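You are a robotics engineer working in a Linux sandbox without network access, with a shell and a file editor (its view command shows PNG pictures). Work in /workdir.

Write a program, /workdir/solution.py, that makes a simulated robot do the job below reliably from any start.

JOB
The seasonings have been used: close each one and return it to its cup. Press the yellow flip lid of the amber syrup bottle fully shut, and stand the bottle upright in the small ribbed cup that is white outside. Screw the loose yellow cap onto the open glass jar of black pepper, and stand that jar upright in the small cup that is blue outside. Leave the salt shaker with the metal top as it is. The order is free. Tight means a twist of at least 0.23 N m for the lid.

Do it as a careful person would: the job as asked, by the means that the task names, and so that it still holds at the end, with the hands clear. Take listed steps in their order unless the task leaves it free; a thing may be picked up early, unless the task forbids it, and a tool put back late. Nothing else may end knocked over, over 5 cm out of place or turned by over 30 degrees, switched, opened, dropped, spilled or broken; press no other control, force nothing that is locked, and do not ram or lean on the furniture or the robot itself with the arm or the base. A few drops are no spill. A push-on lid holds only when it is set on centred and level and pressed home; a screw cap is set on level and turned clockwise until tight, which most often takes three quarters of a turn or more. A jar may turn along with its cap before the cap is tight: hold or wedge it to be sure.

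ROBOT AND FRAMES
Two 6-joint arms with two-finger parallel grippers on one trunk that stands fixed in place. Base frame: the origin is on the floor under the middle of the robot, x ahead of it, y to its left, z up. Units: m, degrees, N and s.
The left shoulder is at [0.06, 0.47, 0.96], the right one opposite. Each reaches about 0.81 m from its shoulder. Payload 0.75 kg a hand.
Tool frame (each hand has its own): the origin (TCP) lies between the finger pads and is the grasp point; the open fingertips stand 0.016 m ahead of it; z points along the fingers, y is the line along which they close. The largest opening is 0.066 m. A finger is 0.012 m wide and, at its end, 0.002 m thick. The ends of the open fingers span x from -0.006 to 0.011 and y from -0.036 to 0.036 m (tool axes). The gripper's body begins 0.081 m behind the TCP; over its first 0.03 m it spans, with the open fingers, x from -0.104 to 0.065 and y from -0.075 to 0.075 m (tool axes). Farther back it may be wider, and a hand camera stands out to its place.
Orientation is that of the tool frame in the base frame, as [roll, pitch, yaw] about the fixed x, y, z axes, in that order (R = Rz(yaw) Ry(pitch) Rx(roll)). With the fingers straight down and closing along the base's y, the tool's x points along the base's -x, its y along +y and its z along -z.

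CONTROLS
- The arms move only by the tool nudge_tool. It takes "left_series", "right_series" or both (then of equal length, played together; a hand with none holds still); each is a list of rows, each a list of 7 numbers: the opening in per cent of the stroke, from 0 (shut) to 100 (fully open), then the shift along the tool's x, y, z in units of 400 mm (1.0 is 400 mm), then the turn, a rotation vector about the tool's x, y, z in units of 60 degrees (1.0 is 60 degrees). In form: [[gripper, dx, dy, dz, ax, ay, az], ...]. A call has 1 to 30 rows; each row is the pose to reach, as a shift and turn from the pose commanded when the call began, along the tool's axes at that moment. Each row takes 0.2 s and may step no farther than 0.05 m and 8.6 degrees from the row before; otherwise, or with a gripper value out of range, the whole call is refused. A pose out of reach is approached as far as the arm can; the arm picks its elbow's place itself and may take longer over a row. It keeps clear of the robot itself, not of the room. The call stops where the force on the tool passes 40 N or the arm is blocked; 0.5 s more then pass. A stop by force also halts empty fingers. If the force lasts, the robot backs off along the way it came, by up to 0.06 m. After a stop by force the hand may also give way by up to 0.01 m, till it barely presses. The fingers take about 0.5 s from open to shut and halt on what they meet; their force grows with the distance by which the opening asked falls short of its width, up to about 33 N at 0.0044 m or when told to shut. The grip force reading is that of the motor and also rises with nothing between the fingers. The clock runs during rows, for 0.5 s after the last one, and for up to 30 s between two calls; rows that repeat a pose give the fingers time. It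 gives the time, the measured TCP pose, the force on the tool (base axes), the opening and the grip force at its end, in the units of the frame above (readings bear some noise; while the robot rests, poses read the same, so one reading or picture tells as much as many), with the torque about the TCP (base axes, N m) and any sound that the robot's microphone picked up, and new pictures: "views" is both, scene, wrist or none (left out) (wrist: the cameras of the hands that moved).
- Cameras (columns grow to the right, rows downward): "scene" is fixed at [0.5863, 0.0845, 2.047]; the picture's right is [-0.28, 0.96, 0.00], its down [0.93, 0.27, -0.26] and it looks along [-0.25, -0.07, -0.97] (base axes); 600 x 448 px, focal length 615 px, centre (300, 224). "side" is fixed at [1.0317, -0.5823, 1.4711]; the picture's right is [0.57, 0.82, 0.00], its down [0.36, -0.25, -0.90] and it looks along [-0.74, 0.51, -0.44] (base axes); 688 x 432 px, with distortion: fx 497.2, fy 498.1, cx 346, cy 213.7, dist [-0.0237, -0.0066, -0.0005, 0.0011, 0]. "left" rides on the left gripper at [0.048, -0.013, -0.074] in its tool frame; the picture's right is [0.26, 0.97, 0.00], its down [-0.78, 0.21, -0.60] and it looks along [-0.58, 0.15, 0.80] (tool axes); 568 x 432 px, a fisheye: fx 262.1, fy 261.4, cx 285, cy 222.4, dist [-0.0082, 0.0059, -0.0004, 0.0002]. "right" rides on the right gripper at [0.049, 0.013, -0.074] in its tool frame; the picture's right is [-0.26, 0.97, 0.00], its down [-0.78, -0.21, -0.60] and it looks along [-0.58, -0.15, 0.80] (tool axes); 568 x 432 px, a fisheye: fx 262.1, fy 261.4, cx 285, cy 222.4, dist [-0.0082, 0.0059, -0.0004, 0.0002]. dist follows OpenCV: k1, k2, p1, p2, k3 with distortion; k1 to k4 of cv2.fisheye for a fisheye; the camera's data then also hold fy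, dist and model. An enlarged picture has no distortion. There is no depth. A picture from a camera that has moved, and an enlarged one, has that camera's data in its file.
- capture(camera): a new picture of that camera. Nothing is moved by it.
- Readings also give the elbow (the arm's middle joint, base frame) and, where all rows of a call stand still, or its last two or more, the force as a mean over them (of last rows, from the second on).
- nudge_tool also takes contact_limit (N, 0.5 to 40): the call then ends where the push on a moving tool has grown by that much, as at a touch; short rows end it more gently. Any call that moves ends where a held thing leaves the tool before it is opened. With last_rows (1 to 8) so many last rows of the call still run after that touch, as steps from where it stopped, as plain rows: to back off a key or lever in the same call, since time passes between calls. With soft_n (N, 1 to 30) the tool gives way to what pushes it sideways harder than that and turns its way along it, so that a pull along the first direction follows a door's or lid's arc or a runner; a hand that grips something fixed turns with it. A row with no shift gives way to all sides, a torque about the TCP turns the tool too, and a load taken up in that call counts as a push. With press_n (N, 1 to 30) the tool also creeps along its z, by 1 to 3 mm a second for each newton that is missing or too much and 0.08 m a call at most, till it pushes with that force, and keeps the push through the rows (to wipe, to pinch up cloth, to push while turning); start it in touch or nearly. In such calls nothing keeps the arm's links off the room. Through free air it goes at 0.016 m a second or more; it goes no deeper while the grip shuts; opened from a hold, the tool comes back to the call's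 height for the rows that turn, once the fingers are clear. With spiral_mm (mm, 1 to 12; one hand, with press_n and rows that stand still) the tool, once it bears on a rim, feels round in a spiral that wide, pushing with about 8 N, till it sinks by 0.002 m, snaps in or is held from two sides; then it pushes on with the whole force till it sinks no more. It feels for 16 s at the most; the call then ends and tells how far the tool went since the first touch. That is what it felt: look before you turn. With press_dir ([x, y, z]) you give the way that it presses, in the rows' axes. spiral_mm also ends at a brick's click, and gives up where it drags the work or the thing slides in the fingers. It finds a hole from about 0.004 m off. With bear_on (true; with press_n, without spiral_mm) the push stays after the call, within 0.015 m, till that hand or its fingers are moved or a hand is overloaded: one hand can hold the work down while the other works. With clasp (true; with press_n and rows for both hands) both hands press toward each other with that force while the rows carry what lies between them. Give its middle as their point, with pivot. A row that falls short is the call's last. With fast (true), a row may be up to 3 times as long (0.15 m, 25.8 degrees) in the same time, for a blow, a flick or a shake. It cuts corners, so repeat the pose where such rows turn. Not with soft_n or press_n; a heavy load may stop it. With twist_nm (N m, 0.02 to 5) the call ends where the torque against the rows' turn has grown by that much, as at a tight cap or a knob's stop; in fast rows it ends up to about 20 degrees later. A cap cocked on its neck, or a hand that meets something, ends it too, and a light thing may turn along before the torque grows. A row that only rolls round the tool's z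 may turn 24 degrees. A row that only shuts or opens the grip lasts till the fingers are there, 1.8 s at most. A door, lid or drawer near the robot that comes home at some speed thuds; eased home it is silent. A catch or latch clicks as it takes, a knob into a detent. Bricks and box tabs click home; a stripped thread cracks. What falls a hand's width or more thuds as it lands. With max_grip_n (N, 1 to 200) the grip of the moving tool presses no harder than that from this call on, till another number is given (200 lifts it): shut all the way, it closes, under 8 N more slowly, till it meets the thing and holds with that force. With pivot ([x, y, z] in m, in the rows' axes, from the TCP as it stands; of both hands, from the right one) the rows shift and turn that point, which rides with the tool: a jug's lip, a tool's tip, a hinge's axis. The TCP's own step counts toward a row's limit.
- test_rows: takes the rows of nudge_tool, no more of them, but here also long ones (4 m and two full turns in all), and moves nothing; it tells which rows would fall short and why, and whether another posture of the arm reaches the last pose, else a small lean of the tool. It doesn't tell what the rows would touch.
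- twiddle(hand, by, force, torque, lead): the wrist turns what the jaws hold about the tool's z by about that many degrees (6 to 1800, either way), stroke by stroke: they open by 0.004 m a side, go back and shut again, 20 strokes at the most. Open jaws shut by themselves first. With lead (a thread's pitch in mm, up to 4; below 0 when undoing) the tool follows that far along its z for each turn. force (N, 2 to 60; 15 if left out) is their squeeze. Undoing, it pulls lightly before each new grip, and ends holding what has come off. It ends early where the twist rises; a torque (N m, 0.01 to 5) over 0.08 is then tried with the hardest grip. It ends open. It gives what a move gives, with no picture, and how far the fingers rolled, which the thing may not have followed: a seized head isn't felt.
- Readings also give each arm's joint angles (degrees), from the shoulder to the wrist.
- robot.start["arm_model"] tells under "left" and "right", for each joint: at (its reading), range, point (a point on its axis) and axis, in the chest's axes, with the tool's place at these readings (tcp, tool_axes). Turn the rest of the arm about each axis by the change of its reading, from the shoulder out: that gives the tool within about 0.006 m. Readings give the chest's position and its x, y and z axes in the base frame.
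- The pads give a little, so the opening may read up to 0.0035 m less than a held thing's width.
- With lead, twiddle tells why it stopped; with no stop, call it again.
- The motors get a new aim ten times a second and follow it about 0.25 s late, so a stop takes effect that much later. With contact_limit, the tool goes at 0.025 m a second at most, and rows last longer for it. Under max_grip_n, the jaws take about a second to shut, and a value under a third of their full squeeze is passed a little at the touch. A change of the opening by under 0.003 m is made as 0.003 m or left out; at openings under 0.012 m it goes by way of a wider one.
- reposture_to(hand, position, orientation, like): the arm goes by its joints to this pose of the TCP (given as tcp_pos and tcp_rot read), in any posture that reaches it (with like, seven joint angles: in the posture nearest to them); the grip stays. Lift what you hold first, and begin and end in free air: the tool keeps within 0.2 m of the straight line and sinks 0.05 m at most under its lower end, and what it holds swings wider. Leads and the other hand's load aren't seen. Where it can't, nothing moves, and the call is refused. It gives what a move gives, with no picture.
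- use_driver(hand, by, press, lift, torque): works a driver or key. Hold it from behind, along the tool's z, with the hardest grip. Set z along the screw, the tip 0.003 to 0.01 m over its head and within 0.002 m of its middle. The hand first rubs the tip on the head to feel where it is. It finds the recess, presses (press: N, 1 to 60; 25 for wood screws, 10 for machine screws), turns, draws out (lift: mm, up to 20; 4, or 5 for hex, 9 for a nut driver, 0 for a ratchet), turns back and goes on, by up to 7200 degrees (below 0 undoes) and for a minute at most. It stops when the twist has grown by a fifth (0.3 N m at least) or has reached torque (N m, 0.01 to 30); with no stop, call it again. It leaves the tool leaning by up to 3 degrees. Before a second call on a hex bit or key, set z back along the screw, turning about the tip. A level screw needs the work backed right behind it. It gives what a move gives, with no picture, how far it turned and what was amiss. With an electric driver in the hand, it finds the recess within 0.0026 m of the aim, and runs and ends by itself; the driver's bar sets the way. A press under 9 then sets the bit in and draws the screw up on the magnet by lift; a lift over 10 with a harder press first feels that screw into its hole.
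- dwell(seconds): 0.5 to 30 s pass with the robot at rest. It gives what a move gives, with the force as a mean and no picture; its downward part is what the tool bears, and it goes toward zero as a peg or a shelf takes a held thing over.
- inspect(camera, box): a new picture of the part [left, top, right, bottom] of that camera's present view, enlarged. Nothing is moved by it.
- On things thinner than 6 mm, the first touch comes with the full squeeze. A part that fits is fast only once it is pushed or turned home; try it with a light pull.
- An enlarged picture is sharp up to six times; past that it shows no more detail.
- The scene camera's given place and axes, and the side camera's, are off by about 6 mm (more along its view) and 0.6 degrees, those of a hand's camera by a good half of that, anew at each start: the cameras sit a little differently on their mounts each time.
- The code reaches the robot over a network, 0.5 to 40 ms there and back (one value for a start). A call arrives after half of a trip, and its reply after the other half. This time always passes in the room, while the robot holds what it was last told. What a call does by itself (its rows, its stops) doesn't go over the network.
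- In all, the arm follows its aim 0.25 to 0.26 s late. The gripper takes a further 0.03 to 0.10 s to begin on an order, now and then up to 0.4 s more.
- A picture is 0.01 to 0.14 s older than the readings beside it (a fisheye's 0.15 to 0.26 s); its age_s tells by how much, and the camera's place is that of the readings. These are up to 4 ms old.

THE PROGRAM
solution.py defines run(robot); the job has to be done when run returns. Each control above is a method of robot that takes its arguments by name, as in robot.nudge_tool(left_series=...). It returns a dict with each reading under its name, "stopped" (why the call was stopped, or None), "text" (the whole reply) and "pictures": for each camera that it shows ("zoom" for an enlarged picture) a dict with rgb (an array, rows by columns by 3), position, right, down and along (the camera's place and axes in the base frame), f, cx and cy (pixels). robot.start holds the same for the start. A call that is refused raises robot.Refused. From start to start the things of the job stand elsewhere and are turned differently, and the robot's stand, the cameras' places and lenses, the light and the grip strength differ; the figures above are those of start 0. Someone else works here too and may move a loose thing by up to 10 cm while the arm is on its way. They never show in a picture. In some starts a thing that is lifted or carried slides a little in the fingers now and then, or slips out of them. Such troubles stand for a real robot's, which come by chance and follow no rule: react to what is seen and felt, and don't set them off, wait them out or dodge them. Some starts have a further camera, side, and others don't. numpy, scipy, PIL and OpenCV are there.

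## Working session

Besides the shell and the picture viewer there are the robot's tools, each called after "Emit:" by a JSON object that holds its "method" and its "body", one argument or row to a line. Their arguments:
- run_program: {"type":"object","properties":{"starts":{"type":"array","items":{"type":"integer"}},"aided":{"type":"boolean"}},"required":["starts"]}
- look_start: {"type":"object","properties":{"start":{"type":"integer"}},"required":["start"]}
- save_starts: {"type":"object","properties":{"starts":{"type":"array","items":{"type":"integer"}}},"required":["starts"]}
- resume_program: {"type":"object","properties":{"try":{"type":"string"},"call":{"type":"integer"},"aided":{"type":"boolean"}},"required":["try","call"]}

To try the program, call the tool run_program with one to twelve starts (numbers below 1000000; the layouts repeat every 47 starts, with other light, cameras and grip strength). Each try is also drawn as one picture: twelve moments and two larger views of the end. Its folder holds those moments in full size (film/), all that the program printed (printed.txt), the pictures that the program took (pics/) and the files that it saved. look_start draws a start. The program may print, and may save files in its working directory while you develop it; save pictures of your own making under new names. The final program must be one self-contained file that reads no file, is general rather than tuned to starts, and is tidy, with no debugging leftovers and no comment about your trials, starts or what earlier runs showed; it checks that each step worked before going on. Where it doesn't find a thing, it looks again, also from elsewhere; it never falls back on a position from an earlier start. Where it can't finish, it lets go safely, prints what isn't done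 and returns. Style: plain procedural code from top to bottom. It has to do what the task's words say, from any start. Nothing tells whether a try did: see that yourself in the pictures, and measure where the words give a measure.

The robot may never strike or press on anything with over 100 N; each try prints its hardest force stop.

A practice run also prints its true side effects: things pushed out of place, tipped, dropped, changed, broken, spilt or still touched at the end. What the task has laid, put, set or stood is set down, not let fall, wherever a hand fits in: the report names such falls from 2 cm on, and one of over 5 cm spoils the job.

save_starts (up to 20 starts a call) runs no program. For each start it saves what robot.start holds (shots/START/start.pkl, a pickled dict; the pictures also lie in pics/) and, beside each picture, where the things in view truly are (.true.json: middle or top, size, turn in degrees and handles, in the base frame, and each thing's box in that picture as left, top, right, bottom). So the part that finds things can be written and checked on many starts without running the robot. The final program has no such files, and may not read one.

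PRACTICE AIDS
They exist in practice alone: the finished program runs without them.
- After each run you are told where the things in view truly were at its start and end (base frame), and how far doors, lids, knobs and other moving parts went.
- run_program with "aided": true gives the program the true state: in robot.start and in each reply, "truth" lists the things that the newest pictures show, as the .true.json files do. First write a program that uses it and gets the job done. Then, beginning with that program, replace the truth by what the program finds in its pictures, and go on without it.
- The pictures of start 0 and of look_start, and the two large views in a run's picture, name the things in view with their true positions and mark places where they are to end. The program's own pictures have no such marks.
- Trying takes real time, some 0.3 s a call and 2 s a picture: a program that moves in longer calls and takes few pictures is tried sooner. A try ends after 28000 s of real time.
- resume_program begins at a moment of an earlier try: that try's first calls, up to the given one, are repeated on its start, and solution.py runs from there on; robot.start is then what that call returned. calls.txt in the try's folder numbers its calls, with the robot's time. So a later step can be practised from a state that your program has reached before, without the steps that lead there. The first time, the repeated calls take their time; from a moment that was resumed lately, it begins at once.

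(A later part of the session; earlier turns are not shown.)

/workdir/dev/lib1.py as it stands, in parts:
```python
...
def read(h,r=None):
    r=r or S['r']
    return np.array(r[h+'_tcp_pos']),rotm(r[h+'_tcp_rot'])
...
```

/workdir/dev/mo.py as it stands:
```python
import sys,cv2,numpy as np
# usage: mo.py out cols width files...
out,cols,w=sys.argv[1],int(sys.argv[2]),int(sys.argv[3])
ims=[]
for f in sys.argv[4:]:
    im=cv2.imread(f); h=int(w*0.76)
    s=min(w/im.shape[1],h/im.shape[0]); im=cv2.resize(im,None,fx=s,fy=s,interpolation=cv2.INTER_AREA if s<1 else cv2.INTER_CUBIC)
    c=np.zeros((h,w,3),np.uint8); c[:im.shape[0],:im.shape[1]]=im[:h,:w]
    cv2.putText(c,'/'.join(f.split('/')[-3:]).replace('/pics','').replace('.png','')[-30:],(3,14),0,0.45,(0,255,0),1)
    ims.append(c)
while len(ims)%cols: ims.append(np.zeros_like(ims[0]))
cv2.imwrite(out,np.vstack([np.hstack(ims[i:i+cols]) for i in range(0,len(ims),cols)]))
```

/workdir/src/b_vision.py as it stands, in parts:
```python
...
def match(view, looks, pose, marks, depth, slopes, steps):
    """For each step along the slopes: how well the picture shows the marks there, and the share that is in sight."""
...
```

```bash
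cd /workdir; cat runs/037_start137/printed.txt; grep -n "STEP\|PRINT\|>>" runs/037_start137/log.txt | head -60; ls runs/037_start137 | head -100
```

```text
Starting afresh: the bottle has slipped
Starting afresh: neither hand can stand the bottle up
Starting afresh: neither hand can stand the bottle up
Starting afresh: neither hand can stand the bottle up
Not done: the bottle is not in the white cup
1:[0] >> free_hands
6:[4] >> survey
283:[41] STEP lid
287:[43] >> measure_lid left
299:[52] >> measure_lid left
303:[53] STEP bottle
306:[54] >> move_to bottle
309:[56] >> grasp right bottle 40 90
310:[56] >> reach_round right bottle 40 90
325:[70] >> hover right bottle 1
331:[75] >> hover right bottle 4
335:[78] >> hover right bottle 4
348:[84] >> lower right bottle 45
359:[94] >> hover right bottle 4
362:[96] >> hover right bottle 4
385:[109] >> lower right bottle 45
396:[119] >> hover right bottle 4
399:[121] >> hover right bottle 4
413:[128] >> lower right bottle 45
424:[138] >> hover right bottle 4
427:[140] >> hover right bottle 4
442:[148] >> lower right bottle 45
453:[158] PRINT Starting afresh: the bottle has slipped
454:[158] >> free_hands
456:[159] >> park right bottle
458:[160] >> set_down right bottle
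459:[160] >> hover right bottle 1
464:[164] >> lower right bottle 51
472:[171] >> release right bottle 52
479:[177] >> survey
551:[194] STEP bottle
554:[195] >> stand_up bottle
555:[195] PRINT Starting afresh: neither hand can stand the bottle up
556:[195] >> free_hands
559:[197] >> survey
590:[214] STEP bottle
593:[215] >> stand_up bottle
594:[215] PRINT Starting afresh: neither hand can stand the bottle up
595:[215] >> free_hands
598:[217] >> survey
629:[234] STEP bottle
632:[235] >> stand_up bottle
633:[235] PRINT Starting afresh: neither hand can stand the bottle up
634:[235] >> free_hands
637:[237] >> survey
668:[254] STEP cap on
671:[255] >> move_to jar
672:[255] >> grasp left jar -39 30
673:[255] >> reach_round left jar -39 30
685:[266] >> set_down left jar
686:[266] >> hover left jar 1
690:[269] >> lower left jar -48
694:[272] >> release left jar 52
700:[277] >> move_to cap
701:[277] >> grasp left cap -26 0
702:[277] >> reach_round left cap -26 0
713:[287] >> hover left cap 1
719:[292] >> hover left cap 3 jar
722:[294] >> grasp right jar 64 80
723:[294] >> reach_round right jar 64 80
calls.txt
cp_bottle_194.pkl
cp_bottle_214.pkl
cp_bottle_234.pkl
cp_bottle_53.pkl
cp_cap_322.pkl
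cp_capon_254.pkl
cp_jar_359.pkl
cp_lid_41.pkl
film
film.png
log.pkl
log.txt
o_005_scene.jpg
o_007_left.jpg
o_009_left.jpg
o_011_left.jpg
o_015_right.jpg
o_017_right.jpg
o_019_right.jpg
o_023_left.jpg
o_025_left.jpg
o_027_left.jpg
o_029_left.jpg
o_033_right.jpg
o_035_right.jpg
o_037_right.jpg
o_039_right.jpg
o_042_scene.jpg
o_044_left.jpg
o_047_left.jpg
o_053_left.jpg
o_054_scene.jpg
o_059_right.jpg
o_062_right.jpg
o_065_right.jpg
o_070_right.jpg
o_072_right.jpg
o_073_scene.jpg
o_075_right.jpg
o_078_right.jpg
o_080_right.jpg
o_081_scene.jpg
o_083_right.jpg
o_084_scene.jpg
o_094_right.jpg
o_096_right.jpg
o_098_right.jpg
o_099_scene.jpg
o_103_right.jpg
o_104_scene.jpg
o_108_right.jpg
o_109_scene.jpg
o_119_right.jpg
o_121_right.jpg
o_123_right.jpg
o_124_scene.jpg
o_127_right.jpg
o_128_scene.jpg
o_138_right.jpg
o_140_right.jpg
o_142_right.jpg
o_143_scene.jpg
o_147_right.jpg
o_148_scene.jpg
o_158_right.jpg
o_162_right.jpg
o_163_scene.jpg
o_174_right.jpg
o_178_scene.jpg
o_180_left.jpg
o_182_left.jpg
o_184_left.jpg
o_188_right.jpg
o_190_right.jpg
o_192_right.jpg
o_195_scene.jpg
o_198_scene.jpg
o_200_left.jpg
o_202_left.jpg
o_204_left.jpg
o_208_right.jpg
o_210_right.jpg
o_212_right.jpg
o_215_scene.jpg
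o_218_scene.jpg
o_220_left.jpg
o_222_left.jpg
o_224_left.jpg
o_228_right.jpg
o_230_right.jpg
o_232_right.jpg
o_235_scene.jpg
o_238_scene.jpg
o_240_left.jpg
o_242_left.jpg
o_244_left.jpg
o_248_right.jpg
o_250_right.jpg
o_252_right.jpg
```

```bash
cd /workdir; sed -n 303,480p runs/037_start137/log.txt | cut -c1-260
```

```text
[53] STEP bottle
[53] CHECKPOINT bottle_53
[54] LOOK 54 scene bottle .84/.3 lid .67/.6 blue .89/1.0 cap .97/1.0 jar .41/.4 white .77/1.0 shaker .39/1.0 | err  
[54] >> move_to bottle
[55] nudge l 24  (416.5 430.6 1174.7) F (12 -2 7) Mz 0.03 j6 0 w66.0 
[56] nudge l 5  (342.4 473.8 1173.0) F (10 -0 7) Mz 0.01 j6 -1 w66.0 
[56] >> grasp right bottle 40 90
[56] >> reach_round right bottle 40 90
[57] nudge r 24  (533.6 -95.4 1071.5) F (3 2 6) Mz 0.03 j6 0 w66.0 
[58] nudge r 2  (523.9 -79.5 1072.9) F (3 2 7) Mz 0.08 j6 0 w66.0 
[59] LOOK 59 right right .86/1.0 bottle .68/.6 lid .78/.5 | err  
[60] nudge r 6  (546.1 -58.3 1069.1) F (-13 -10 2) Mz -0.06 j6 0 w66.0 
[61] nudge r 3  (547.6 -59.7 1075.2) F (-2 -2 2) Mz 0.05 j6 0 w66.0 
[62] LOOK 62 right right .76/1.0 bottle .71/.6 lid .84/.5 | err  
[63] nudge r 6  (567.1 -43.8 1071.6) F (-14 -11 0) Mz -0.03 j6 0 w66.0 
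[64] nudge r 3  (567.2 -43.4 1075.1) F (-9 -6 2) Mz -0.04 j6 0 w66.0 
[65] LOOK 65 right right .69/1.0 bottle .72/.6 lid .43/.5 | err  
[66] nudge r 7  (567.7 -43.4 1075.2) F (-12 -10 3) Mz -0.02 j6 0 w36.8 
[67] nudge r 5  (570.0 -41.9 1076.3) F (-3 -3 -12) Mz -0.02 j6 0 w36.8 
[68] nudge r 5  (568.4 -43.0 1089.2) F (-1 0 -13) Mz -0.04 j6 0 w36.8 
[69] nudge r 3  (568.5 -42.8 1092.6) F (0 0 -8) Mz -0.07 j6 1 w36.8 
[70] LOOK 70 right right .72/.6 bottle .73/.5 lid .43/.4 | err  
[70] >> hover right bottle 1
[71] nudge r 15  (451.4 -126.1 1100.6) F (16 12 -6) Mz 0.03 j6 0 w34.3 
[72] LOOK 72 right right .43/.5 bottle .69/.4 lid .39/.4 | err  
[73] LOOK 73 scene bottle .16/.4 lid .80/.9 blue .89/1.0 cap .97/1.0 jar .47/1.0 shaker .36/1.0 | err  
[74] nudge r 9  (449.3 -127.8 1150.2) F (2 1 -15) Mz 0.0 j6 0 w34.5 
[75] LOOK 75 right right .51/.4 bottle .68/.4 lid .37/.4 | err  
[75] >> hover right bottle 4
[76] nudge r 6  (400.6 -152.7 1156.9) F (13 12 -5) Mz -0.03 j6 0 w34.3 
[77] nudge r 4  (398.4 -154.3 1152.0) F (5 3 4) Mz 0.03 j6 0 w34.3 
[78] LOOK 78 right right .51/.4 bottle .67/.4 lid .38/.4 | err  
[78] >> hover right bottle 4
[79] nudge r 5  (362.2 -169.0 1150.2) F (13 11 -3) Mz -0.01 j6 -1 w34.3 
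[80] LOOK 80 right right .65/.4 bottle .66/.4 lid .38/.4 | err  
[81] LOOK 81 scene bottle .48/.4 lid .81/.8 blue .89/1.0 cap .97/1.0 jar .44/1.0 white .78/.7 shaker .23/1.0 | err  
[81] DETECT shaker False  0.1s 
      ?shaker@.449,-.307,0 .25/1.0 
      ?shaker@.424,-.191,0 .22/.5
[82] nudge r 5  (362.7 -170.2 1134.6) F (0 -2 5) Mz 0.06 j6 0 w34.3 
[83] LOOK 83 right right .64/.4 bottle .67/.4 lid .39/.4 | err  
[84] LOOK 84 scene blue .89/1.0 cap .97/1.0 jar .47/1.0 white .77/.7 shaker .23/1.0 bottle .32/.4 lid .83/.8 | err  
[84] DETECT shaker False  0.1s 
      ?shaker@.453,-.311,0 .23/1.0 
      ?shaker@.424,-.191,0 .22/.5
[84] >> lower right bottle 45
[85] nudge r 14  (362.3 -170.5 1101.9) F (4 1 15) Mz 0.07 j6 0 w34.0 
[86] nudge r 6 press_n=3 (362.6 -170.3 1101.5) F (1 3 14) Mz -0.03 j6 0 w34.0 
[87] nudge r 6 press_n=3 (362.8 -170.3 1101.6) F (4 2 14) Mz 0.05 j6 0 w34.0 
[88] nudge r 6 press_n=3 (362.8 -170.4 1101.3) F (2 1 15) Mz 0.08 j6 0 w34.0 
[89] nudge r 6 press_n=4 (363.3 -170.5 1100.7) F (3 1 15) Mz 0.04 j6 0 w34.0 
[90] nudge r 6 press_n=5 (363.2 -170.5 1100.3) F (4 1 15) Mz 0.08 j6 0 w34.0 
[91] nudge r 6 press_n=6 (363.0 -170.3 1100.2) F (3 1 16) Mz 0.06 j6 0 w34.0 
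[92] nudge r 8  (362.8 -169.5 1125.2) F (2 2 -17) Mz -0.05 j6 0 w34.0 
[93] nudge r 5  (363.8 -171.0 1144.4) F (1 3 -13) Mz -0.01 j6 0 w34.0 
[94] LOOK 94 right right .49/.4 bottle .45/.4 lid .59/.5 | err  
[94] >> hover right bottle 4
[95] nudge r 2  (362.9 -171.9 1149.1) F (3 1 -16) Mz 0.02 j6 0 w34.0 
[96] LOOK 96 right right .51/.4 bottle .45/.4 lid .62/.4 | err  
[96] >> hover right bottle 4
[97] nudge r 2  (361.4 -169.8 1150.5) F (-5 -3 -12) Mz -0.03 j6 0 w34.0 
[98] LOOK 98 right right .50/.4 bottle .41/.5 lid .57/.4 | err  
[99] LOOK 99 scene bottle .09/.5 lid .82/.7 blue .89/1.0 cap .97/1.0 jar .47/1.0 white .78/.7 shaker .26/1.0 | err  
[99] DETECT shaker False  0.1s 
      ?shaker@.451,-.307,0 .28/1.0 
      ?shaker@.411,-.187,0 .25/.4
[100] nudge r 3  (358.7 -174.4 1139.2) F (7 5 -3) Mz 0.04 j6 -1 w33.8 
[101] nudge r 3  (357.6 -171.1 1137.2) F (-8 -11 -8) Mz 0.0 j6 -1 w33.8 
[102] nudge r 3  (358.4 -171.6 1135.9) F (-1 1 -7) Mz -0.04 j6 -1 w33.8 
[103] LOOK 103 right right .53/.4 bottle .61/.4 lid .04/.4 | err  
[104] LOOK 104 scene white .77/.7 shaker .22/1.0 bottle .37/.4 lid .73/.7 blue .89/1.0 cap .97/1.0 jar .47/1.0 | err  
[104] DETECT shaker False  0.1s 
      ?shaker@.453,-.311,0 .22/1.0 
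      ?shaker@.440,-.280,0 .22/1.0
[105] nudge r 4  (360.1 -172.5 1128.7) F (1 -1 6) Mz 0.06 j6 0 w33.8 
[106] nudge r 3  (358.3 -171.0 1127.4) F (4 3 -4) Mz -0.06 j6 0 w33.8 
[107] nudge r 3  (358.7 -171.4 1127.1) F (0 2 2) Mz -0.05 j6 0 w33.8 
[108] LOOK 108 right right .57/.3 bottle .59/.5 lid .06/.4 | err  
[109] LOOK 109 scene bottle .38/.5 lid .78/.6 blue .89/1.0 cap .97/1.0 jar .47/1.0 white .74/.7 shaker .21/1.0 | err  
[109] DETECT shaker False  0.1s 
      ?shaker@.453,-.311,0 .23/1.0 
      ?shaker@.440,-.280,0 .22/1.0
[109] >> lower right bottle 45
[110] nudge r 14  (358.5 -174.2 1096.1) F (2 -0 22) Mz 0.06 j6 0 w33.8 
[111] nudge r 6 press_n=3 (358.5 -174.1 1095.9) F (1 -0 11) Mz -0.02 j6 0 w33.8 
[112] nudge r 6 press_n=3 (358.8 -173.8 1095.8) F (0 -1 14) Mz 0.0 j6 0 w33.8 
[113] nudge r 6 press_n=3 (359.1 -173.3 1095.7) F (2 3 14) Mz -0.03 j6 0 w33.8 
[114] nudge r 6 press_n=4 (358.9 -173.6 1095.7) F (2 1 16) Mz 0.03 j6 0 w33.8 
[115] nudge r 6 press_n=5 (359.0 -173.5 1095.6) F (3 -1 16) Mz 0.07 j6 0 w33.8 
[116] nudge r 6 press_n=6 (358.3 -173.9 1095.4) F (0 2 17) Mz -0.05 j6 0 w33.8 
[117] nudge r 8  (358.1 -173.6 1115.7) F (2 2 -17) Mz 0.0 j6 -1 w33.8 
[118] nudge r 5  (358.4 -173.7 1137.2) F (0 3 -14) Mz -0.04 j6 0 w33.8 
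[119] LOOK 119 right right .50/.3 bottle .47/.5 lid .06/.4 | err  
[119] >> hover right bottle 4
[120] nudge r 2  (360.1 -171.3 1137.3) F (2 3 -16) Mz 0.05 j6 1 w33.8 
[121] LOOK 121 right bottle .59/.5 lid .02/.5 | err  
[121] >> hover right bottle 4
[122] nudge r 2  (360.7 -171.7 1137.0) F (-4 -4 -5) Mz 0.03 j6 0 w33.8 
[123] LOOK 123 right bottle .57/.5 lid .02/.4 | err  
[124] LOOK 124 scene blue .89/1.0 cap .97/1.0 jar .47/1.0 white .76/.7 shaker .21/1.0 bottle .25/.5 lid .77/.7 | err  
[124] DETECT shaker False  0.1s 
      ?shaker@.451,-.300,0 .23/1.0 
      ?shaker@.484,-.311,0 .19/1.0
[125] nudge r 4  (357.6 -174.3 1123.6) F (-1 1 6) Mz -0.05 j6 0 w33.8 
[126] nudge r 3  (357.9 -174.8 1121.2) F (1 2 -4) Mz -0.03 j6 0 w33.8 
[127] LOOK 127 right right .54/.3 bottle .45/.5 lid .03/.4 | err  
[128] LOOK 128 scene bottle .21/.5 lid .79/.8 blue .89/1.0 cap .97/1.0 jar .47/1.0 white .73/.7 shaker .20/1.0 | err  
[128] DETECT shaker False  0.1s 
      ?shaker@.451,-.311,0 .21/1.0 
      ?shaker@.438,-.280,0 .21/1.0
[128] >> lower right bottle 45
[129] nudge r 13  (358.3 -175.7 1095.9) F (1 -0 19) Mz 0.08 j6 1 w33.8 
[130] nudge r 6 press_n=3 (358.6 -175.8 1095.6) F (0 -1 13) Mz -0.03 j6 1 w33.8 
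[131] nudge r 6 press_n=3 (359.0 -176.0 1095.6) F (3 0 15) Mz 0.03 j6 1 w33.8 
[132] nudge r 6 press_n=3 (358.9 -175.7 1095.4) F (1 2 13) Mz -0.07 j6 1 w33.8 
[133] nudge r 6 press_n=4 (358.7 -175.8 1095.3) F (2 1 14) Mz 0.04 j6 1 w33.8 
[134] nudge r 6 press_n=5 (359.2 -175.2 1094.9) F (3 1 15) Mz -0.02 j6 1 w33.8 
[135] nudge r 6 press_n=6 (359.3 -175.2 1094.8) F (1 1 17) Mz -0.01 j6 1 w33.8 
[136] nudge r 7  (358.2 -175.5 1113.0) F (3 2 -17) Mz -0.02 j6 0 w33.8 
[137] nudge r 5  (357.9 -174.0 1132.6) F (3 2 -12) Mz 0.04 j6 2 w33.8 
[138] LOOK 138 right right .51/.3 bottle .42/.5 lid .04/.4 | err  
[138] >> hover right bottle 4
[139] nudge r 2  (357.5 -174.7 1133.4) F (4 1 -16) Mz 0.05 j6 1 w33.8 
[140] LOOK 140 right right .49/.3 bottle .53/.4 lid .06/.4 | err  
[140] >> hover right bottle 4
[141] nudge r 2  (359.6 -174.5 1135.1) F (3 0 -16) Mz 0.05 j6 0 w33.8 
[142] LOOK 142 right bottle .58/.5 lid .02/.4 | err  
[143] LOOK 143 scene white .78/.6 shaker .21/1.0 bottle .30/.5 lid .81/.8 blue .89/1.0 cap .97/1.0 jar .48/1.0 | err  
[143] DETECT shaker False  0.1s 
      ?shaker@.451,-.300,0 .23/1.0 
      ?shaker@.409,-.193,0 .31/.4
[144] nudge r 5  (355.5 -175.6 1123.4) F (1 -1 6) Mz 0.04 j6 -1 w33.8 
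[145] nudge r 3  (354.2 -174.2 1121.2) F (1 3 -5) Mz -0.04 j6 0 w33.8 
[146] nudge r 3  (355.3 -175.6 1120.9) F (3 3 1) Mz 0.05 j6 0 w33.8 
[147] LOOK 147 right right .54/.3 bottle .46/.5 lid .07/.4 | err  
[148] LOOK 148 scene white .76/.7 shaker .22/1.0 bottle .28/.4 lid .75/.9 blue .89/1.0 cap .97/1.0 jar .47/1.0 | err  
[148] DETECT shaker False  0.1s 
      ?shaker@.453,-.311,0 .23/1.0 
      ?shaker@.438,-.280,0 .21/1.0
[148] >> lower right bottle 45
[149] nudge r 14  (355.3 -179.6 1094.7) F (2 -0 22) Mz 0.02 j6 1 w33.8 
[150] nudge r 6 press_n=3 (355.4 -179.5 1094.1) F (-1 0 9) Mz -0.07 j6 0 w33.8 
[151] nudge r 6 press_n=3 (355.6 -179.4 1094.0) F (2 1 15) Mz -0.05 j6 0 w33.8 
[152] nudge r 6 press_n=3 (355.9 -179.1 1093.9) F (4 0 15) Mz 0.07 j6 0 w33.8 
[153] nudge r 6 press_n=4 (355.9 -178.9 1094.0) F (0 1 14) Mz -0.04 j6 0 w33.8 
[154] nudge r 6 press_n=5 (355.5 -179.1 1094.0) F (1 2 17) Mz -0.1 j6 0 w33.8 
[155] nudge r 6 press_n=6 (355.8 -178.9 1093.9) F (1 0 16) Mz 0.01 j6 0 w33.8 
[156] nudge r 7  (355.2 -178.9 1112.1) F (2 2 -16) Mz 0.04 j6 0 w33.8 
[157] nudge r 5  (355.9 -178.8 1132.8) F (1 2 -13) Mz 0.02 j6 0 w33.4 
[158] LOOK 158 right right .49/.3 bottle .34/.5 lid .37/.4 | err  
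[158] PRINT Starting afresh: the bottle has slipped
[158] >> free_hands
[159] nudge l 3  (338.0 475.0 1175.2) F (4 1 4) Mz -0.05 j6 -1 w66.0 
[159] >> park right bottle
[160] nudge r 8  (356.6 -178.8 1173.2) F (4 2 -15) Mz 0.04 j6 0 w33.4 
[160] >> set_down right bottle
[160] >> hover right bottle 1
[161] nudge r 18  (394.2 -62.6 1106.0) F (11 11 -4) Mz 0.08 j6 0 w33.4 
[162] LOOK 162 right right .42/.4 bottle .26/.5 lid .88/.3 | err  
[163] LOOK 163 scene lid .90/.5 blue .89/1.0 cap .97/1.0 jar .47/1.0 shaker .37/1.0 | err  
[164] nudge r 4  (398.9 -55.9 1107.5) F (-11 -12 -5) Mz -0.08 j6 0 w33.4 
[164] >> lower right bottle 51
[165] nudge r 4  (400.8 -53.5 1097.0) F (-2 1 3) Mz -0.02 j6 0 w33.4 
[166] nudge r 6 press_n=3 (401.3 -53.6 1086.7) F (2 2 4) Mz 0.08 j6 0 w33.4 
[167] nudge r 6 press_n=3 (401.4 -53.4 1081.0) F (2 2 4) Mz 0.08 j6 0 w33.4 
[168] nudge r 6 press_n=3 (401.6 -53.3 1075.5) F (1 2 5) Mz 0.06 j6 0 w33.4 
[169] nudge r 6 press_n=4 (401.8 -53.3 1069.1) F (2 1 7) Mz 0.03 j6 0 w33.4 
[170] nudge r 6 press_n=5 (401.8 -53.3 1069.1) F (-0 2 9) Mz -0.09 j6 0 w33.4 
[171] nudge r 6 press_n=6 (401.8 -53.4 1069.1) F (0 3 9) Mz -0.05 j6 0 w33.4 
[171] >> release right bottle 52
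[172] nudge r 3  (401.5 -53.5 1067.4) F (3 6 1) Mz -0.05 j6 0 w66.0 
[173] nudge r 9  (366.6 -96.7 1059.6) F (11 11 -4) Mz 0.07 j6 0 w66.0 
[174] LOOK 174 right right .89/1.0 bottle .42/.6 lid .30/.5 jar .43/.4 | err  
[175] nudge r 3  (367.6 -94.1 1064.0) F (6 10 -2) Mz -0.04 j6 1 w66.0 
[176] nudge r 24  (412.0 -432.5 1146.7) F (3 1 -9) Mz -0.04 j6 -5 w66.0 
[177] nudge r 7  (349.3 -469.6 1174.8) F (-11 0 -13) Mz 0.08 j6 -1 w66.0 
[177] >> survey
[178] LOOK 178 scene cap .97/1.0 jar .48/1.0 white .70/1.0 shaker .39/1.0 bottle .00/.5 lid .00/.8 blue .89/1.0 | err  
```

```bash
cd /workdir/runs/037_start137; python ../../dev/mo.py /tmp/m.jpg 3 560 o_065_right.jpg o_070_right.jpg o_072_right.jpg o_083_right.jpg o_094_right.jpg o_162_right.jpg; ls film
```

```text
00_0s.png
01_30s.png
02_100s.png
03_188s.png
04_234s.png
05_288s.png
06_403s.png
07_480s.png
08_573s.png
09_673s.png
10_710s.png
11_732s.png
```

View /tmp/m.jpg

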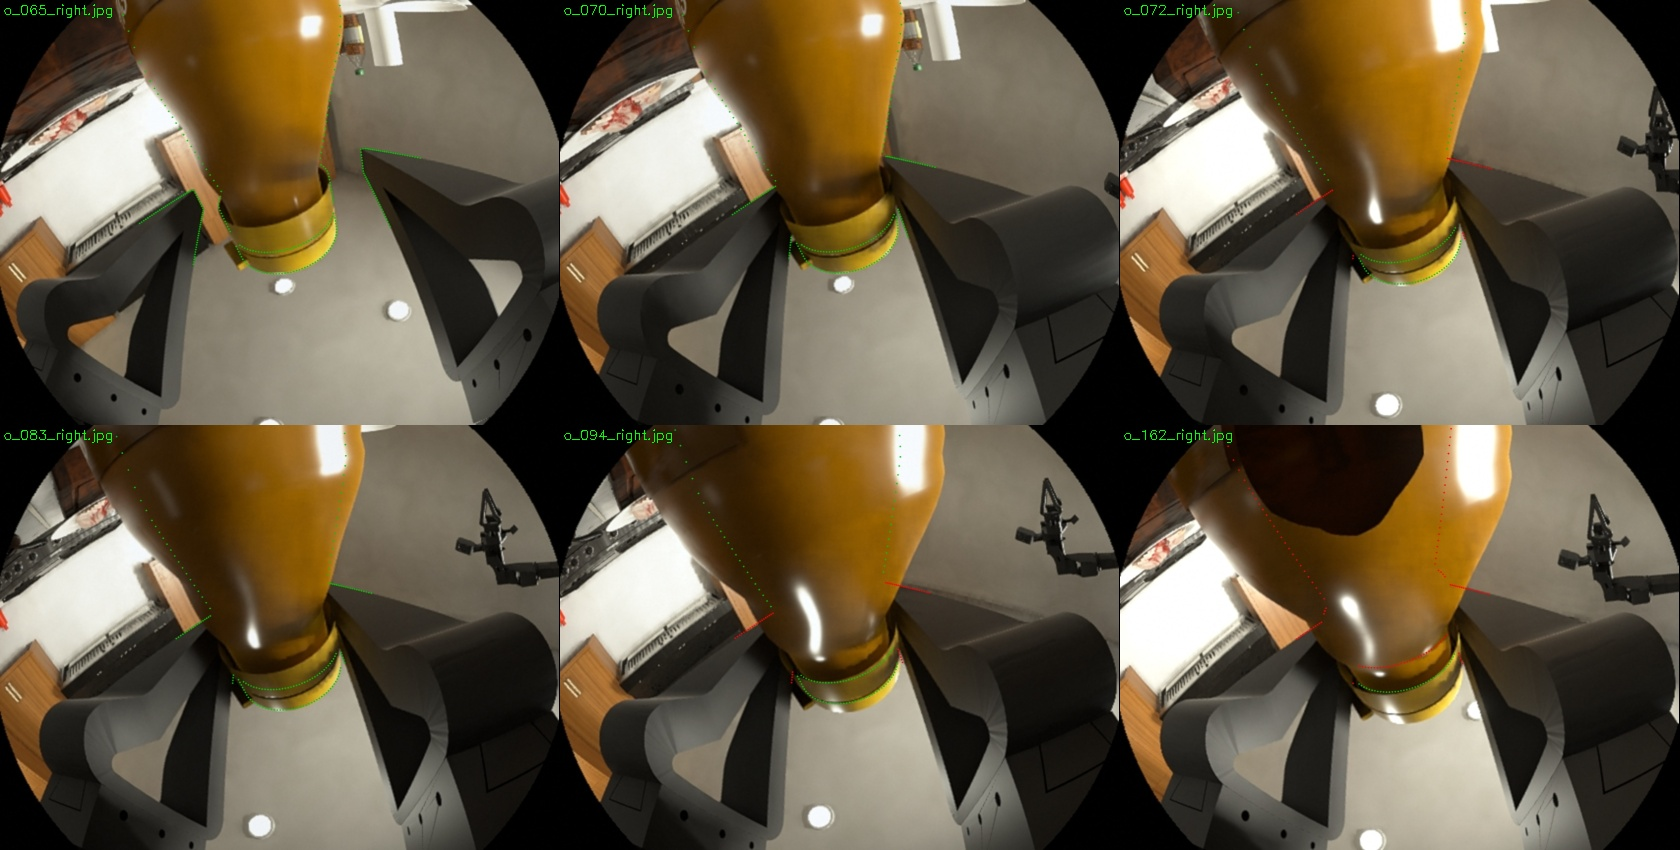

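```bash
cd /workdir; sed -n 133,175p src/b_vision.py; cat > /tmp/slips.py <<'E'
import sys,re,glob,os
for d in sorted(glob.glob('/workdir/runs/0[23]*')):
    p=d+'/log.txt'
    if not os.path.exists(p): continue
    last={}; ev=[]; held={}; ctx=''
    for l in open(p):
        m=re.match(r'\[(\d+)\] >> (\w+) (\w+) (\w+)',l)
        if m:
            if m[2]=='grasp': held[m[3][0]]=m[4]
            if m[2]=='release': held.pop(m[3][0],None)
            ctx=m[2]
        if 'STEP' in l: step=l.split('STEP')[1].strip()
        m=re.match(r'\[(\d+)\] nudge (\w) (\d+) (.*?)\((\S+) (\S+) (\S+)\).* w(\d+\.\d)(.*)',l)
        if m:
            h=m[2]; w=float(m[8])
            if h in last and h in held and 25<last[h]<48 and abs(w-last[h])>0.6 and w<50 and step!='cap':
                ev.append(f"{m[1]}:{held[h]} {last[h]}->{w} z{float(m[7]):.0f} {ctx}")
            last[h]=w
    pr=open(d+'/printed.txt').read().strip().replace('\n','; ').replace('Starting afresh','SA')[:150]
    if ev: print(os.path.basename(d),ev,'|',pr)
E
python /tmp/slips.py; ls runs | wc -l
```

```text
# ---------------------------------------------------------------- matching outlines

def relative(view, x, name):
    return inverse(camera_pose(view, x)) @ pose_of(name, x, view['arms'])


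def solids_of(view, x, name):
    pose = relative(view, x, name)
    return [apply(pose, points) for points in PARTS[name]]


def sensitivity(view, x, name):
    """How a thing shifts and turns in the camera's axes with each number of the state."""
    blocks = {view['camera'], 'shot'}
    for link in lineage(name) + [view['camera']] * (view['camera'] in SIDE):
        blocks |= {link + ' joints', link + ' foot'} if link in SIDE else {link}
    undo = inverse(relative(view, x, name))
    change = np.zeros((6, len(x)))
    for block in blocks:
        for i in range(BLOCK[block].start, BLOCK[block].stop):
            moved = x.copy()
            moved[i] += 1e-6
            step = relative(view, moved, name) @ undo
            change[:, i] = np.r_[step[:3, 3], step[2, 1], step[0, 2], step[1, 0]] / 1e-6
    return change


def solid_marks(view, solids, count=None):
    """The outline points of solids that the others leave free, their normals in the picture, and their solids."""
    borders = [outline(view, points, count) for points in solids]
    places = [pixels(view, border) for border in borders]
    whole = [i for i, points in enumerate(solids) if len(points) != 40]
    marks = []
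    for i, (border, place) in enumerate(zip(borders, places)):
        keep = np.ones(len(border), bool)
        for j in whole:
            if j != i and i in whole and np.linalg.norm(solids[j].mean(0)) < np.linalg.norm(solids[i].mean(0)) + 0.01:
                polygon = np.float32(places[j])
                keep &= np.array([cv2.pointPolygonTest(polygon, point, True) < -1.5 for point in place.tolist()])
        marks.append((border[keep], normals_of(place)[keep], np.full(keep.sum(), i)))
    return [np.concatenate(column) for column in zip(*marks)]


023_start15 ['41:bottle 38.5->37.0 z1097 reach_round', '172:jar 41.0->0.0 z1051 hover'] | SA: the left arm was stopped: stopped in row 8 (left hand): the held thing left the tool; the commanded pose is now the measured one; SA: the left arm
023_start41 ['202:cap 38.1->37.5 z1071 hover'] | SA: the right arm was stopped: stopped in row 4 (right hand): the force on the tool passed its limit at 40 N (the readings are from after the stop); t
029_start23 ['78:cap 38.0->37.4 z1068 hover'] | 
029_start41 ['118:cap 38.1->37.5 z1067 hover'] | 
033_start104 ['52:bottle 36.3->33.9 z1158 hover'] | 
035_start111 ['46:bottle 38.8->36.9 z1149 hover', '183:jar 42.0->37.6 z1059 hover', '196:jar 37.4->38.0 z1014 hover'] | SA: the jar has slipped; SA: the left arm was stopped: stopped in row 5 (left hand): the force on the tool passed its limit at 40 N (the readings are 
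035_start127 ['182:jar 42.4->41.6 z1018 hover'] | 
036_start111 ['182:cap 38.0->39.5 z1011 hover'] | SA: the cap is not where it was; SA: the left arm was stopped: stopped in row 21 (left hand): the force on the tool passed its limit at 41 N (the read
036_start128 ['189:cap 37.4->41.4 z978 hover', '191:cap 41.4->0.0 z982 hover'] | SA: the cap is not where it was; SA: the left arm was stopped: stopped in row 15 (left hand): the force on the tool passed its limit at 40 N (the read
036_start129 ['182:cap 38.1->39.1 z1015 hover'] | SA: the cap is not where it was; SA: the left arm was stopped: stopped in row 12 (left hand): the force on the tool passed its limit at 50 N (the read
036_start130 ['331:cap 38.0->37.4 z1063 hover'] | SA: the bottle is not where it was; SA: the white cup cannot be found; SA: the bottle is not where it was; SA: the bottle is not where it was; SA: the
036_start133 ['56:bottle 36.7->36.0 z1148 hover', '186:cap 37.5->38.2 z1016 hover'] | SA: the cap is not where it was; SA: the left arm was stopped: stopped in row 14 (left hand): the force on the tool passed its limit at 45 N (the read
037_start111 ['82:jar 42.2->41.4 z1005 hover'] | 
037_start137 ['71:bottle 36.8->34.3 z1101 hover'] | SA: the bottle has slipped; SA: neither hand can stand the bottle up; SA: neither hand can stand the bottle up; SA: neither hand can stand the bottle 
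96
```

```bash
cd /workdir/dev; cat replay.py; cat t18.py; cat ed.py; cat brief.py; cat mock.py | head -80; cat exp_lying.py
```

```text
"""Replays a logged run with its own code and dumps the state at every hold or lid measurement."""
import sys,pickle,importlib.util,os
def replay(d):
    spec=importlib.util.spec_from_file_location('old',d+'/sol.py'); S=importlib.util.module_from_spec(spec); spec.loader.exec_module(S)
    L,_=pickle.load(open(d+'/log.pkl','rb')); n=[0]
    class R:
        start=L[0][2]; Refused=KeyError
        def __getattr__(s,k):
            def g(**a):
                n[0]+=1; assert L[n[0]][0]==k,(n,k); return L[n[0]][2]
            return g
    def hook(name):
        f=getattr(S,name)
        def g(*a):
            pickle.dump((a,{k:v for k,v in S.world.items() if k!='robot'},L[n[0]+1][2]),open('/tmp/holds/%s_%s_%03d.pkl'%(name,os.path.basename(d),n[0]+1),'wb')); return f(*a)
        setattr(S,name,g)
    hook('measure_hold'); hook('measure_lid'); S.print=lambda *a:None
    try: S.run(R())
    except AssertionError as e: print(d,'diverged',e)
for d in sys.argv[1:]: replay(d)
import sys,glob,pickle; sys.path.insert(0,'/workdir/dev')
import sol
from sol import *
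import builtins
def pad(hand,name): return 1000*apply(inverse(pose_of(name)) @ pose_of(hand), PAD)[2]
_s=sol.search; N=[]
def search(*a,**k):
    r=_s(*a,**k); N.append((a[1],r[0])); return r
sol.search=search
_l=sol.look
def look(h,v):
    M[:]=N; return _l(h,v)
sol.look=look; M=[]
for f in sorted(glob.glob('/tmp/holds/measure_hold*')):
    if not any(k in f for k in sys.argv[2:]): continue
    (hand,name),w,r=pickle.load(open(f,'rb'))
    if name not in sys.argv[1]: continue
    world.update(w)
    sol.shoot=lambda h: make_view(hand,r['pictures'][hand])
    N.clear(); before=pad(hand,name); found=sol.measure_hold(hand,name)
    k=len(set(riders(name))-{'lid'})
    print(f[-11:-4],name[:3],'w%.0f'%(1000*width_of(hand)),'pad %.0f->%.0f'%(before,pad(hand,name)),'lean %.0f'%(lean_of(name)/DEG),name in found,' '.join('+'.join('%.2f'%s for _,s in M[i:i+k]) for i in range(0,len(M),k)).replace('0.','.'))
def sub(p,*pairs):
    p='/workdir/src/'+p; s=open(p).read()
    for a,b in pairs:
        if isinstance(a,tuple):
            i=s.index(a[0]); a=s[i:s.index(a[1],i+1) if a[1] else None]
        assert a in s,(p,a); s=s.replace(a,b)
    open(p,'w').write(s)
import sys,re,glob
# brief view of logs: steps, troubles, sounds, stops
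for d in sys.argv[1:]:
    print('==',d.split('/')[-1]); last=''
    out=[]
    for l in open(d+'/log.txt'):
        l=l.rstrip()
        if re.search(r'STEP|PRINT|heard|stopped|Error|File "|>> (grasp|park|move_to)|   =',l):
            out.append(re.sub(r' +',' ',re.sub(r'F \(.*?\) ','',l))[:170].replace('stopped in row','stop').replace('the torque grew by the amount asked','torque').replace('>> ','').replace('STEP ','#'))
    print(' ; '.join(out))
import sys,time,warnings; warnings.simplefilter('ignore'); sys.path.insert(0,'/workdir/dev')
from off import *
LAY=pickle.load(open('/workdir/dev/layouts.pkl','rb'))
EDGE={}
def setq(hand,q):
    P=forward(hand,q); R=world['reading']
    R[hand+'_tcp_pos']=P[:3,3]; R[hand+'_tcp_rot']=Rotation.from_matrix(P[:3,:3]).as_euler('xyz',degrees=True)
    R[hand+'_joint angles']=np.insert(q/DEG*SIGNS[hand],2,0)
LOG=[]
def play(hand,path,rest=1,bearing_down=0):
    if path: setq(hand,path[-1]-world['x'][BLOCK[hand+' joints']])
    return 'click'
def set_grip(hand,w,rest=2,bearing_down=0):
    if w==0:
        for n in GRIPS:
            if n in world['things'] and np.linalg.norm(apply(pose_of(n),GRIPS[n][0]*UP)-apply(pose_of(hand),PAD))<0.008: w=GRIPS[n][1]
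    world['reading'][hand+'_gripper_width']=w; return w
def press(hand,force,rows=6,roll=0,**o):
    held=[n for n,t in world['things'].items() if t['parent']==hand]
    if held:
        n=held[0]; p=place_of(n); z=COUNTER
        for c,h in (('white cup',CUP_FLOOR),('blue cup',CUP_FLOOR),('jar',SEAT)):
            if c!=n and np.linalg.norm((place_of(c)-p)[:2])<0.02 and p[2]>COUNTER+h-0.003: z=max(z,COUNTER+h)
        glide(hand,shifted(pose_of(hand),(z-p[2])*UP))
    return {'text':'click','stopped':'torque' if roll else None}
sol.play=play; sol.set_grip=set_grip; sol.press=press
sol.look=lambda c:{n:1 for n in world['things']}
sol.limit_grip=lambda *a:None
sol.measure_lid=lambda h:0
sol.measure_hold=lambda h,n:{n:1 for n in world['things']}
sol.tighten=lambda h:True
sol.constrain=lambda *a:None
_ch=sol.cheapest
def ch(options,complaint):
    r=_ch(options,complaint); LOG.append('%.1f'%min(o[0] for o in options)); return r
sol.cheapest=ch
_pick=sol.pick
def pick(name,options):
    o=min(options,key=lambda o:o[0],default=None)
    if o: LOG.append('[%s %s%d]'%(name,o[1][0],round(o[2]/DEG)))
    return _pick(name,options)
sol.pick=pick
_hold=sol.hold_jar
def hold(h):
    if world['things']['jar']['parent']!=h: LOG.append('hold %s@%.2f,%.2f'%(h[0],*place_of('jar')[:2]))
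    _hold(h)
sol.hold_jar=hold
def one(s,jitter=None):
    r=pickle.load(open(f'/workdir/shots/{s}/start.pkl','rb')); start(r); world['reading']=dict(r)
    e,T=LAY[s]; T=dict(T); e=min((0.292,0.338,0.382),key=lambda a:abs(a-e-0.004)) if s!=6 else 0.338
    fill={'blue cup':(0.5,0.42),'white cup':(0.5,-0.3),'cap':(0.5,0.12),'shaker':(0.55,-0.42)}
    for n in fill:
        if n not in T: T[n]=frame((*fill[n],COUNTER))
    if jitter is not None:
        n=jitter.choice(['bottle','jar','cap','blue cup','white cup'])
        while True:
            a=jitter.uniform(0,7); p=T[n][:3,3]+jitter.uniform(0.04,0.1)*np.array([np.cos(a),np.sin(a),0])
            if p[0]>e+BULK[n][0][0] and all(m==n or np.linalg.norm(p-T[m][:3,3])>BULK[n][0][0]+BULK[m][0][0]+0.02 for m in T): break
        T[n]=frame(p,T[n][:3,:3]); LOG.append('%s->%.2f,%.2f'%(n,*p[:2]))
    for n,p in T.items(): stand(n,p,0.001)
    put_thing('lid',lid_pose(80*DEG),spread(0.001,1),'bottle'); world['edge']=e
    if jitter is not None:
        for h in SIDE:
            world['x'][BLOCK[h+' foot']][:3]=jitter.normal((0,0,0.003),(0.005,0.005,0.003)); world['x'][BLOCK[h+' joints']]=jitter.normal(0,(0.7,0.4,0.5,2.5,2,2.5))*DEG
        world['edge']+=jitter.uniform(-0.002,0.01)
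    for h in SIDE: setq(h,HOME-world['x'][BLOCK[h+' joints']])
    ok=True
    for name,step,_ in STEPS:
        try: step(); world['done'].add(name)
        except Trouble as t: LOG.append(f'** {name}: {t}'); ok=False; break
    return ok
if __name__=='__main__':
    args=sys.argv[1:]; jit=args and args[0].startswith('j')
    for s in [int(a) for a in args[bool(jit):]] or range(47):
        LOG.clear(); t=time.time(); one(s,np.random.default_rng(s+1000*int(args[0][1:])) if jit else None); print(s,' '.join(LOG),'%.0fs'%(time.time()-t),flush=True)
import harness,sol
from sol import *
def f(robot):
    harness.restore(robot,'/workdir/runs/023_start15/cp_jar_161.pkl'); harness.H['n']=175
    forget('jar')
    survey()
    harness.checkpoint('lying_%d'%harness.H['n'])
    stow('jar')
```

```bash
cd /workdir; ls /tmp/holds | sed 's/_[0-9]*.pkl//' | sort | uniq -c | grep hold; (timeout 500 python dev/replay.py runs/037_start137 runs/037_start111 &  timeout 500 python dev/replay.py runs/037_start130 runs/037_start131; wait) ; ls /tmp/holds | grep 037 | wc -l
```

```text
     18 measure_hold_035_start111
     17 measure_hold_035_start112
     16 measure_hold_035_start115
     17 measure_hold_035_start116
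     17 measure_hold_035_start119
     16 measure_hold_035_start120
     16 measure_hold_035_start121
     13 measure_hold_035_start122
     16 measure_hold_035_start123
     16 measure_hold_035_start126
     16 measure_hold_035_start127
111
```

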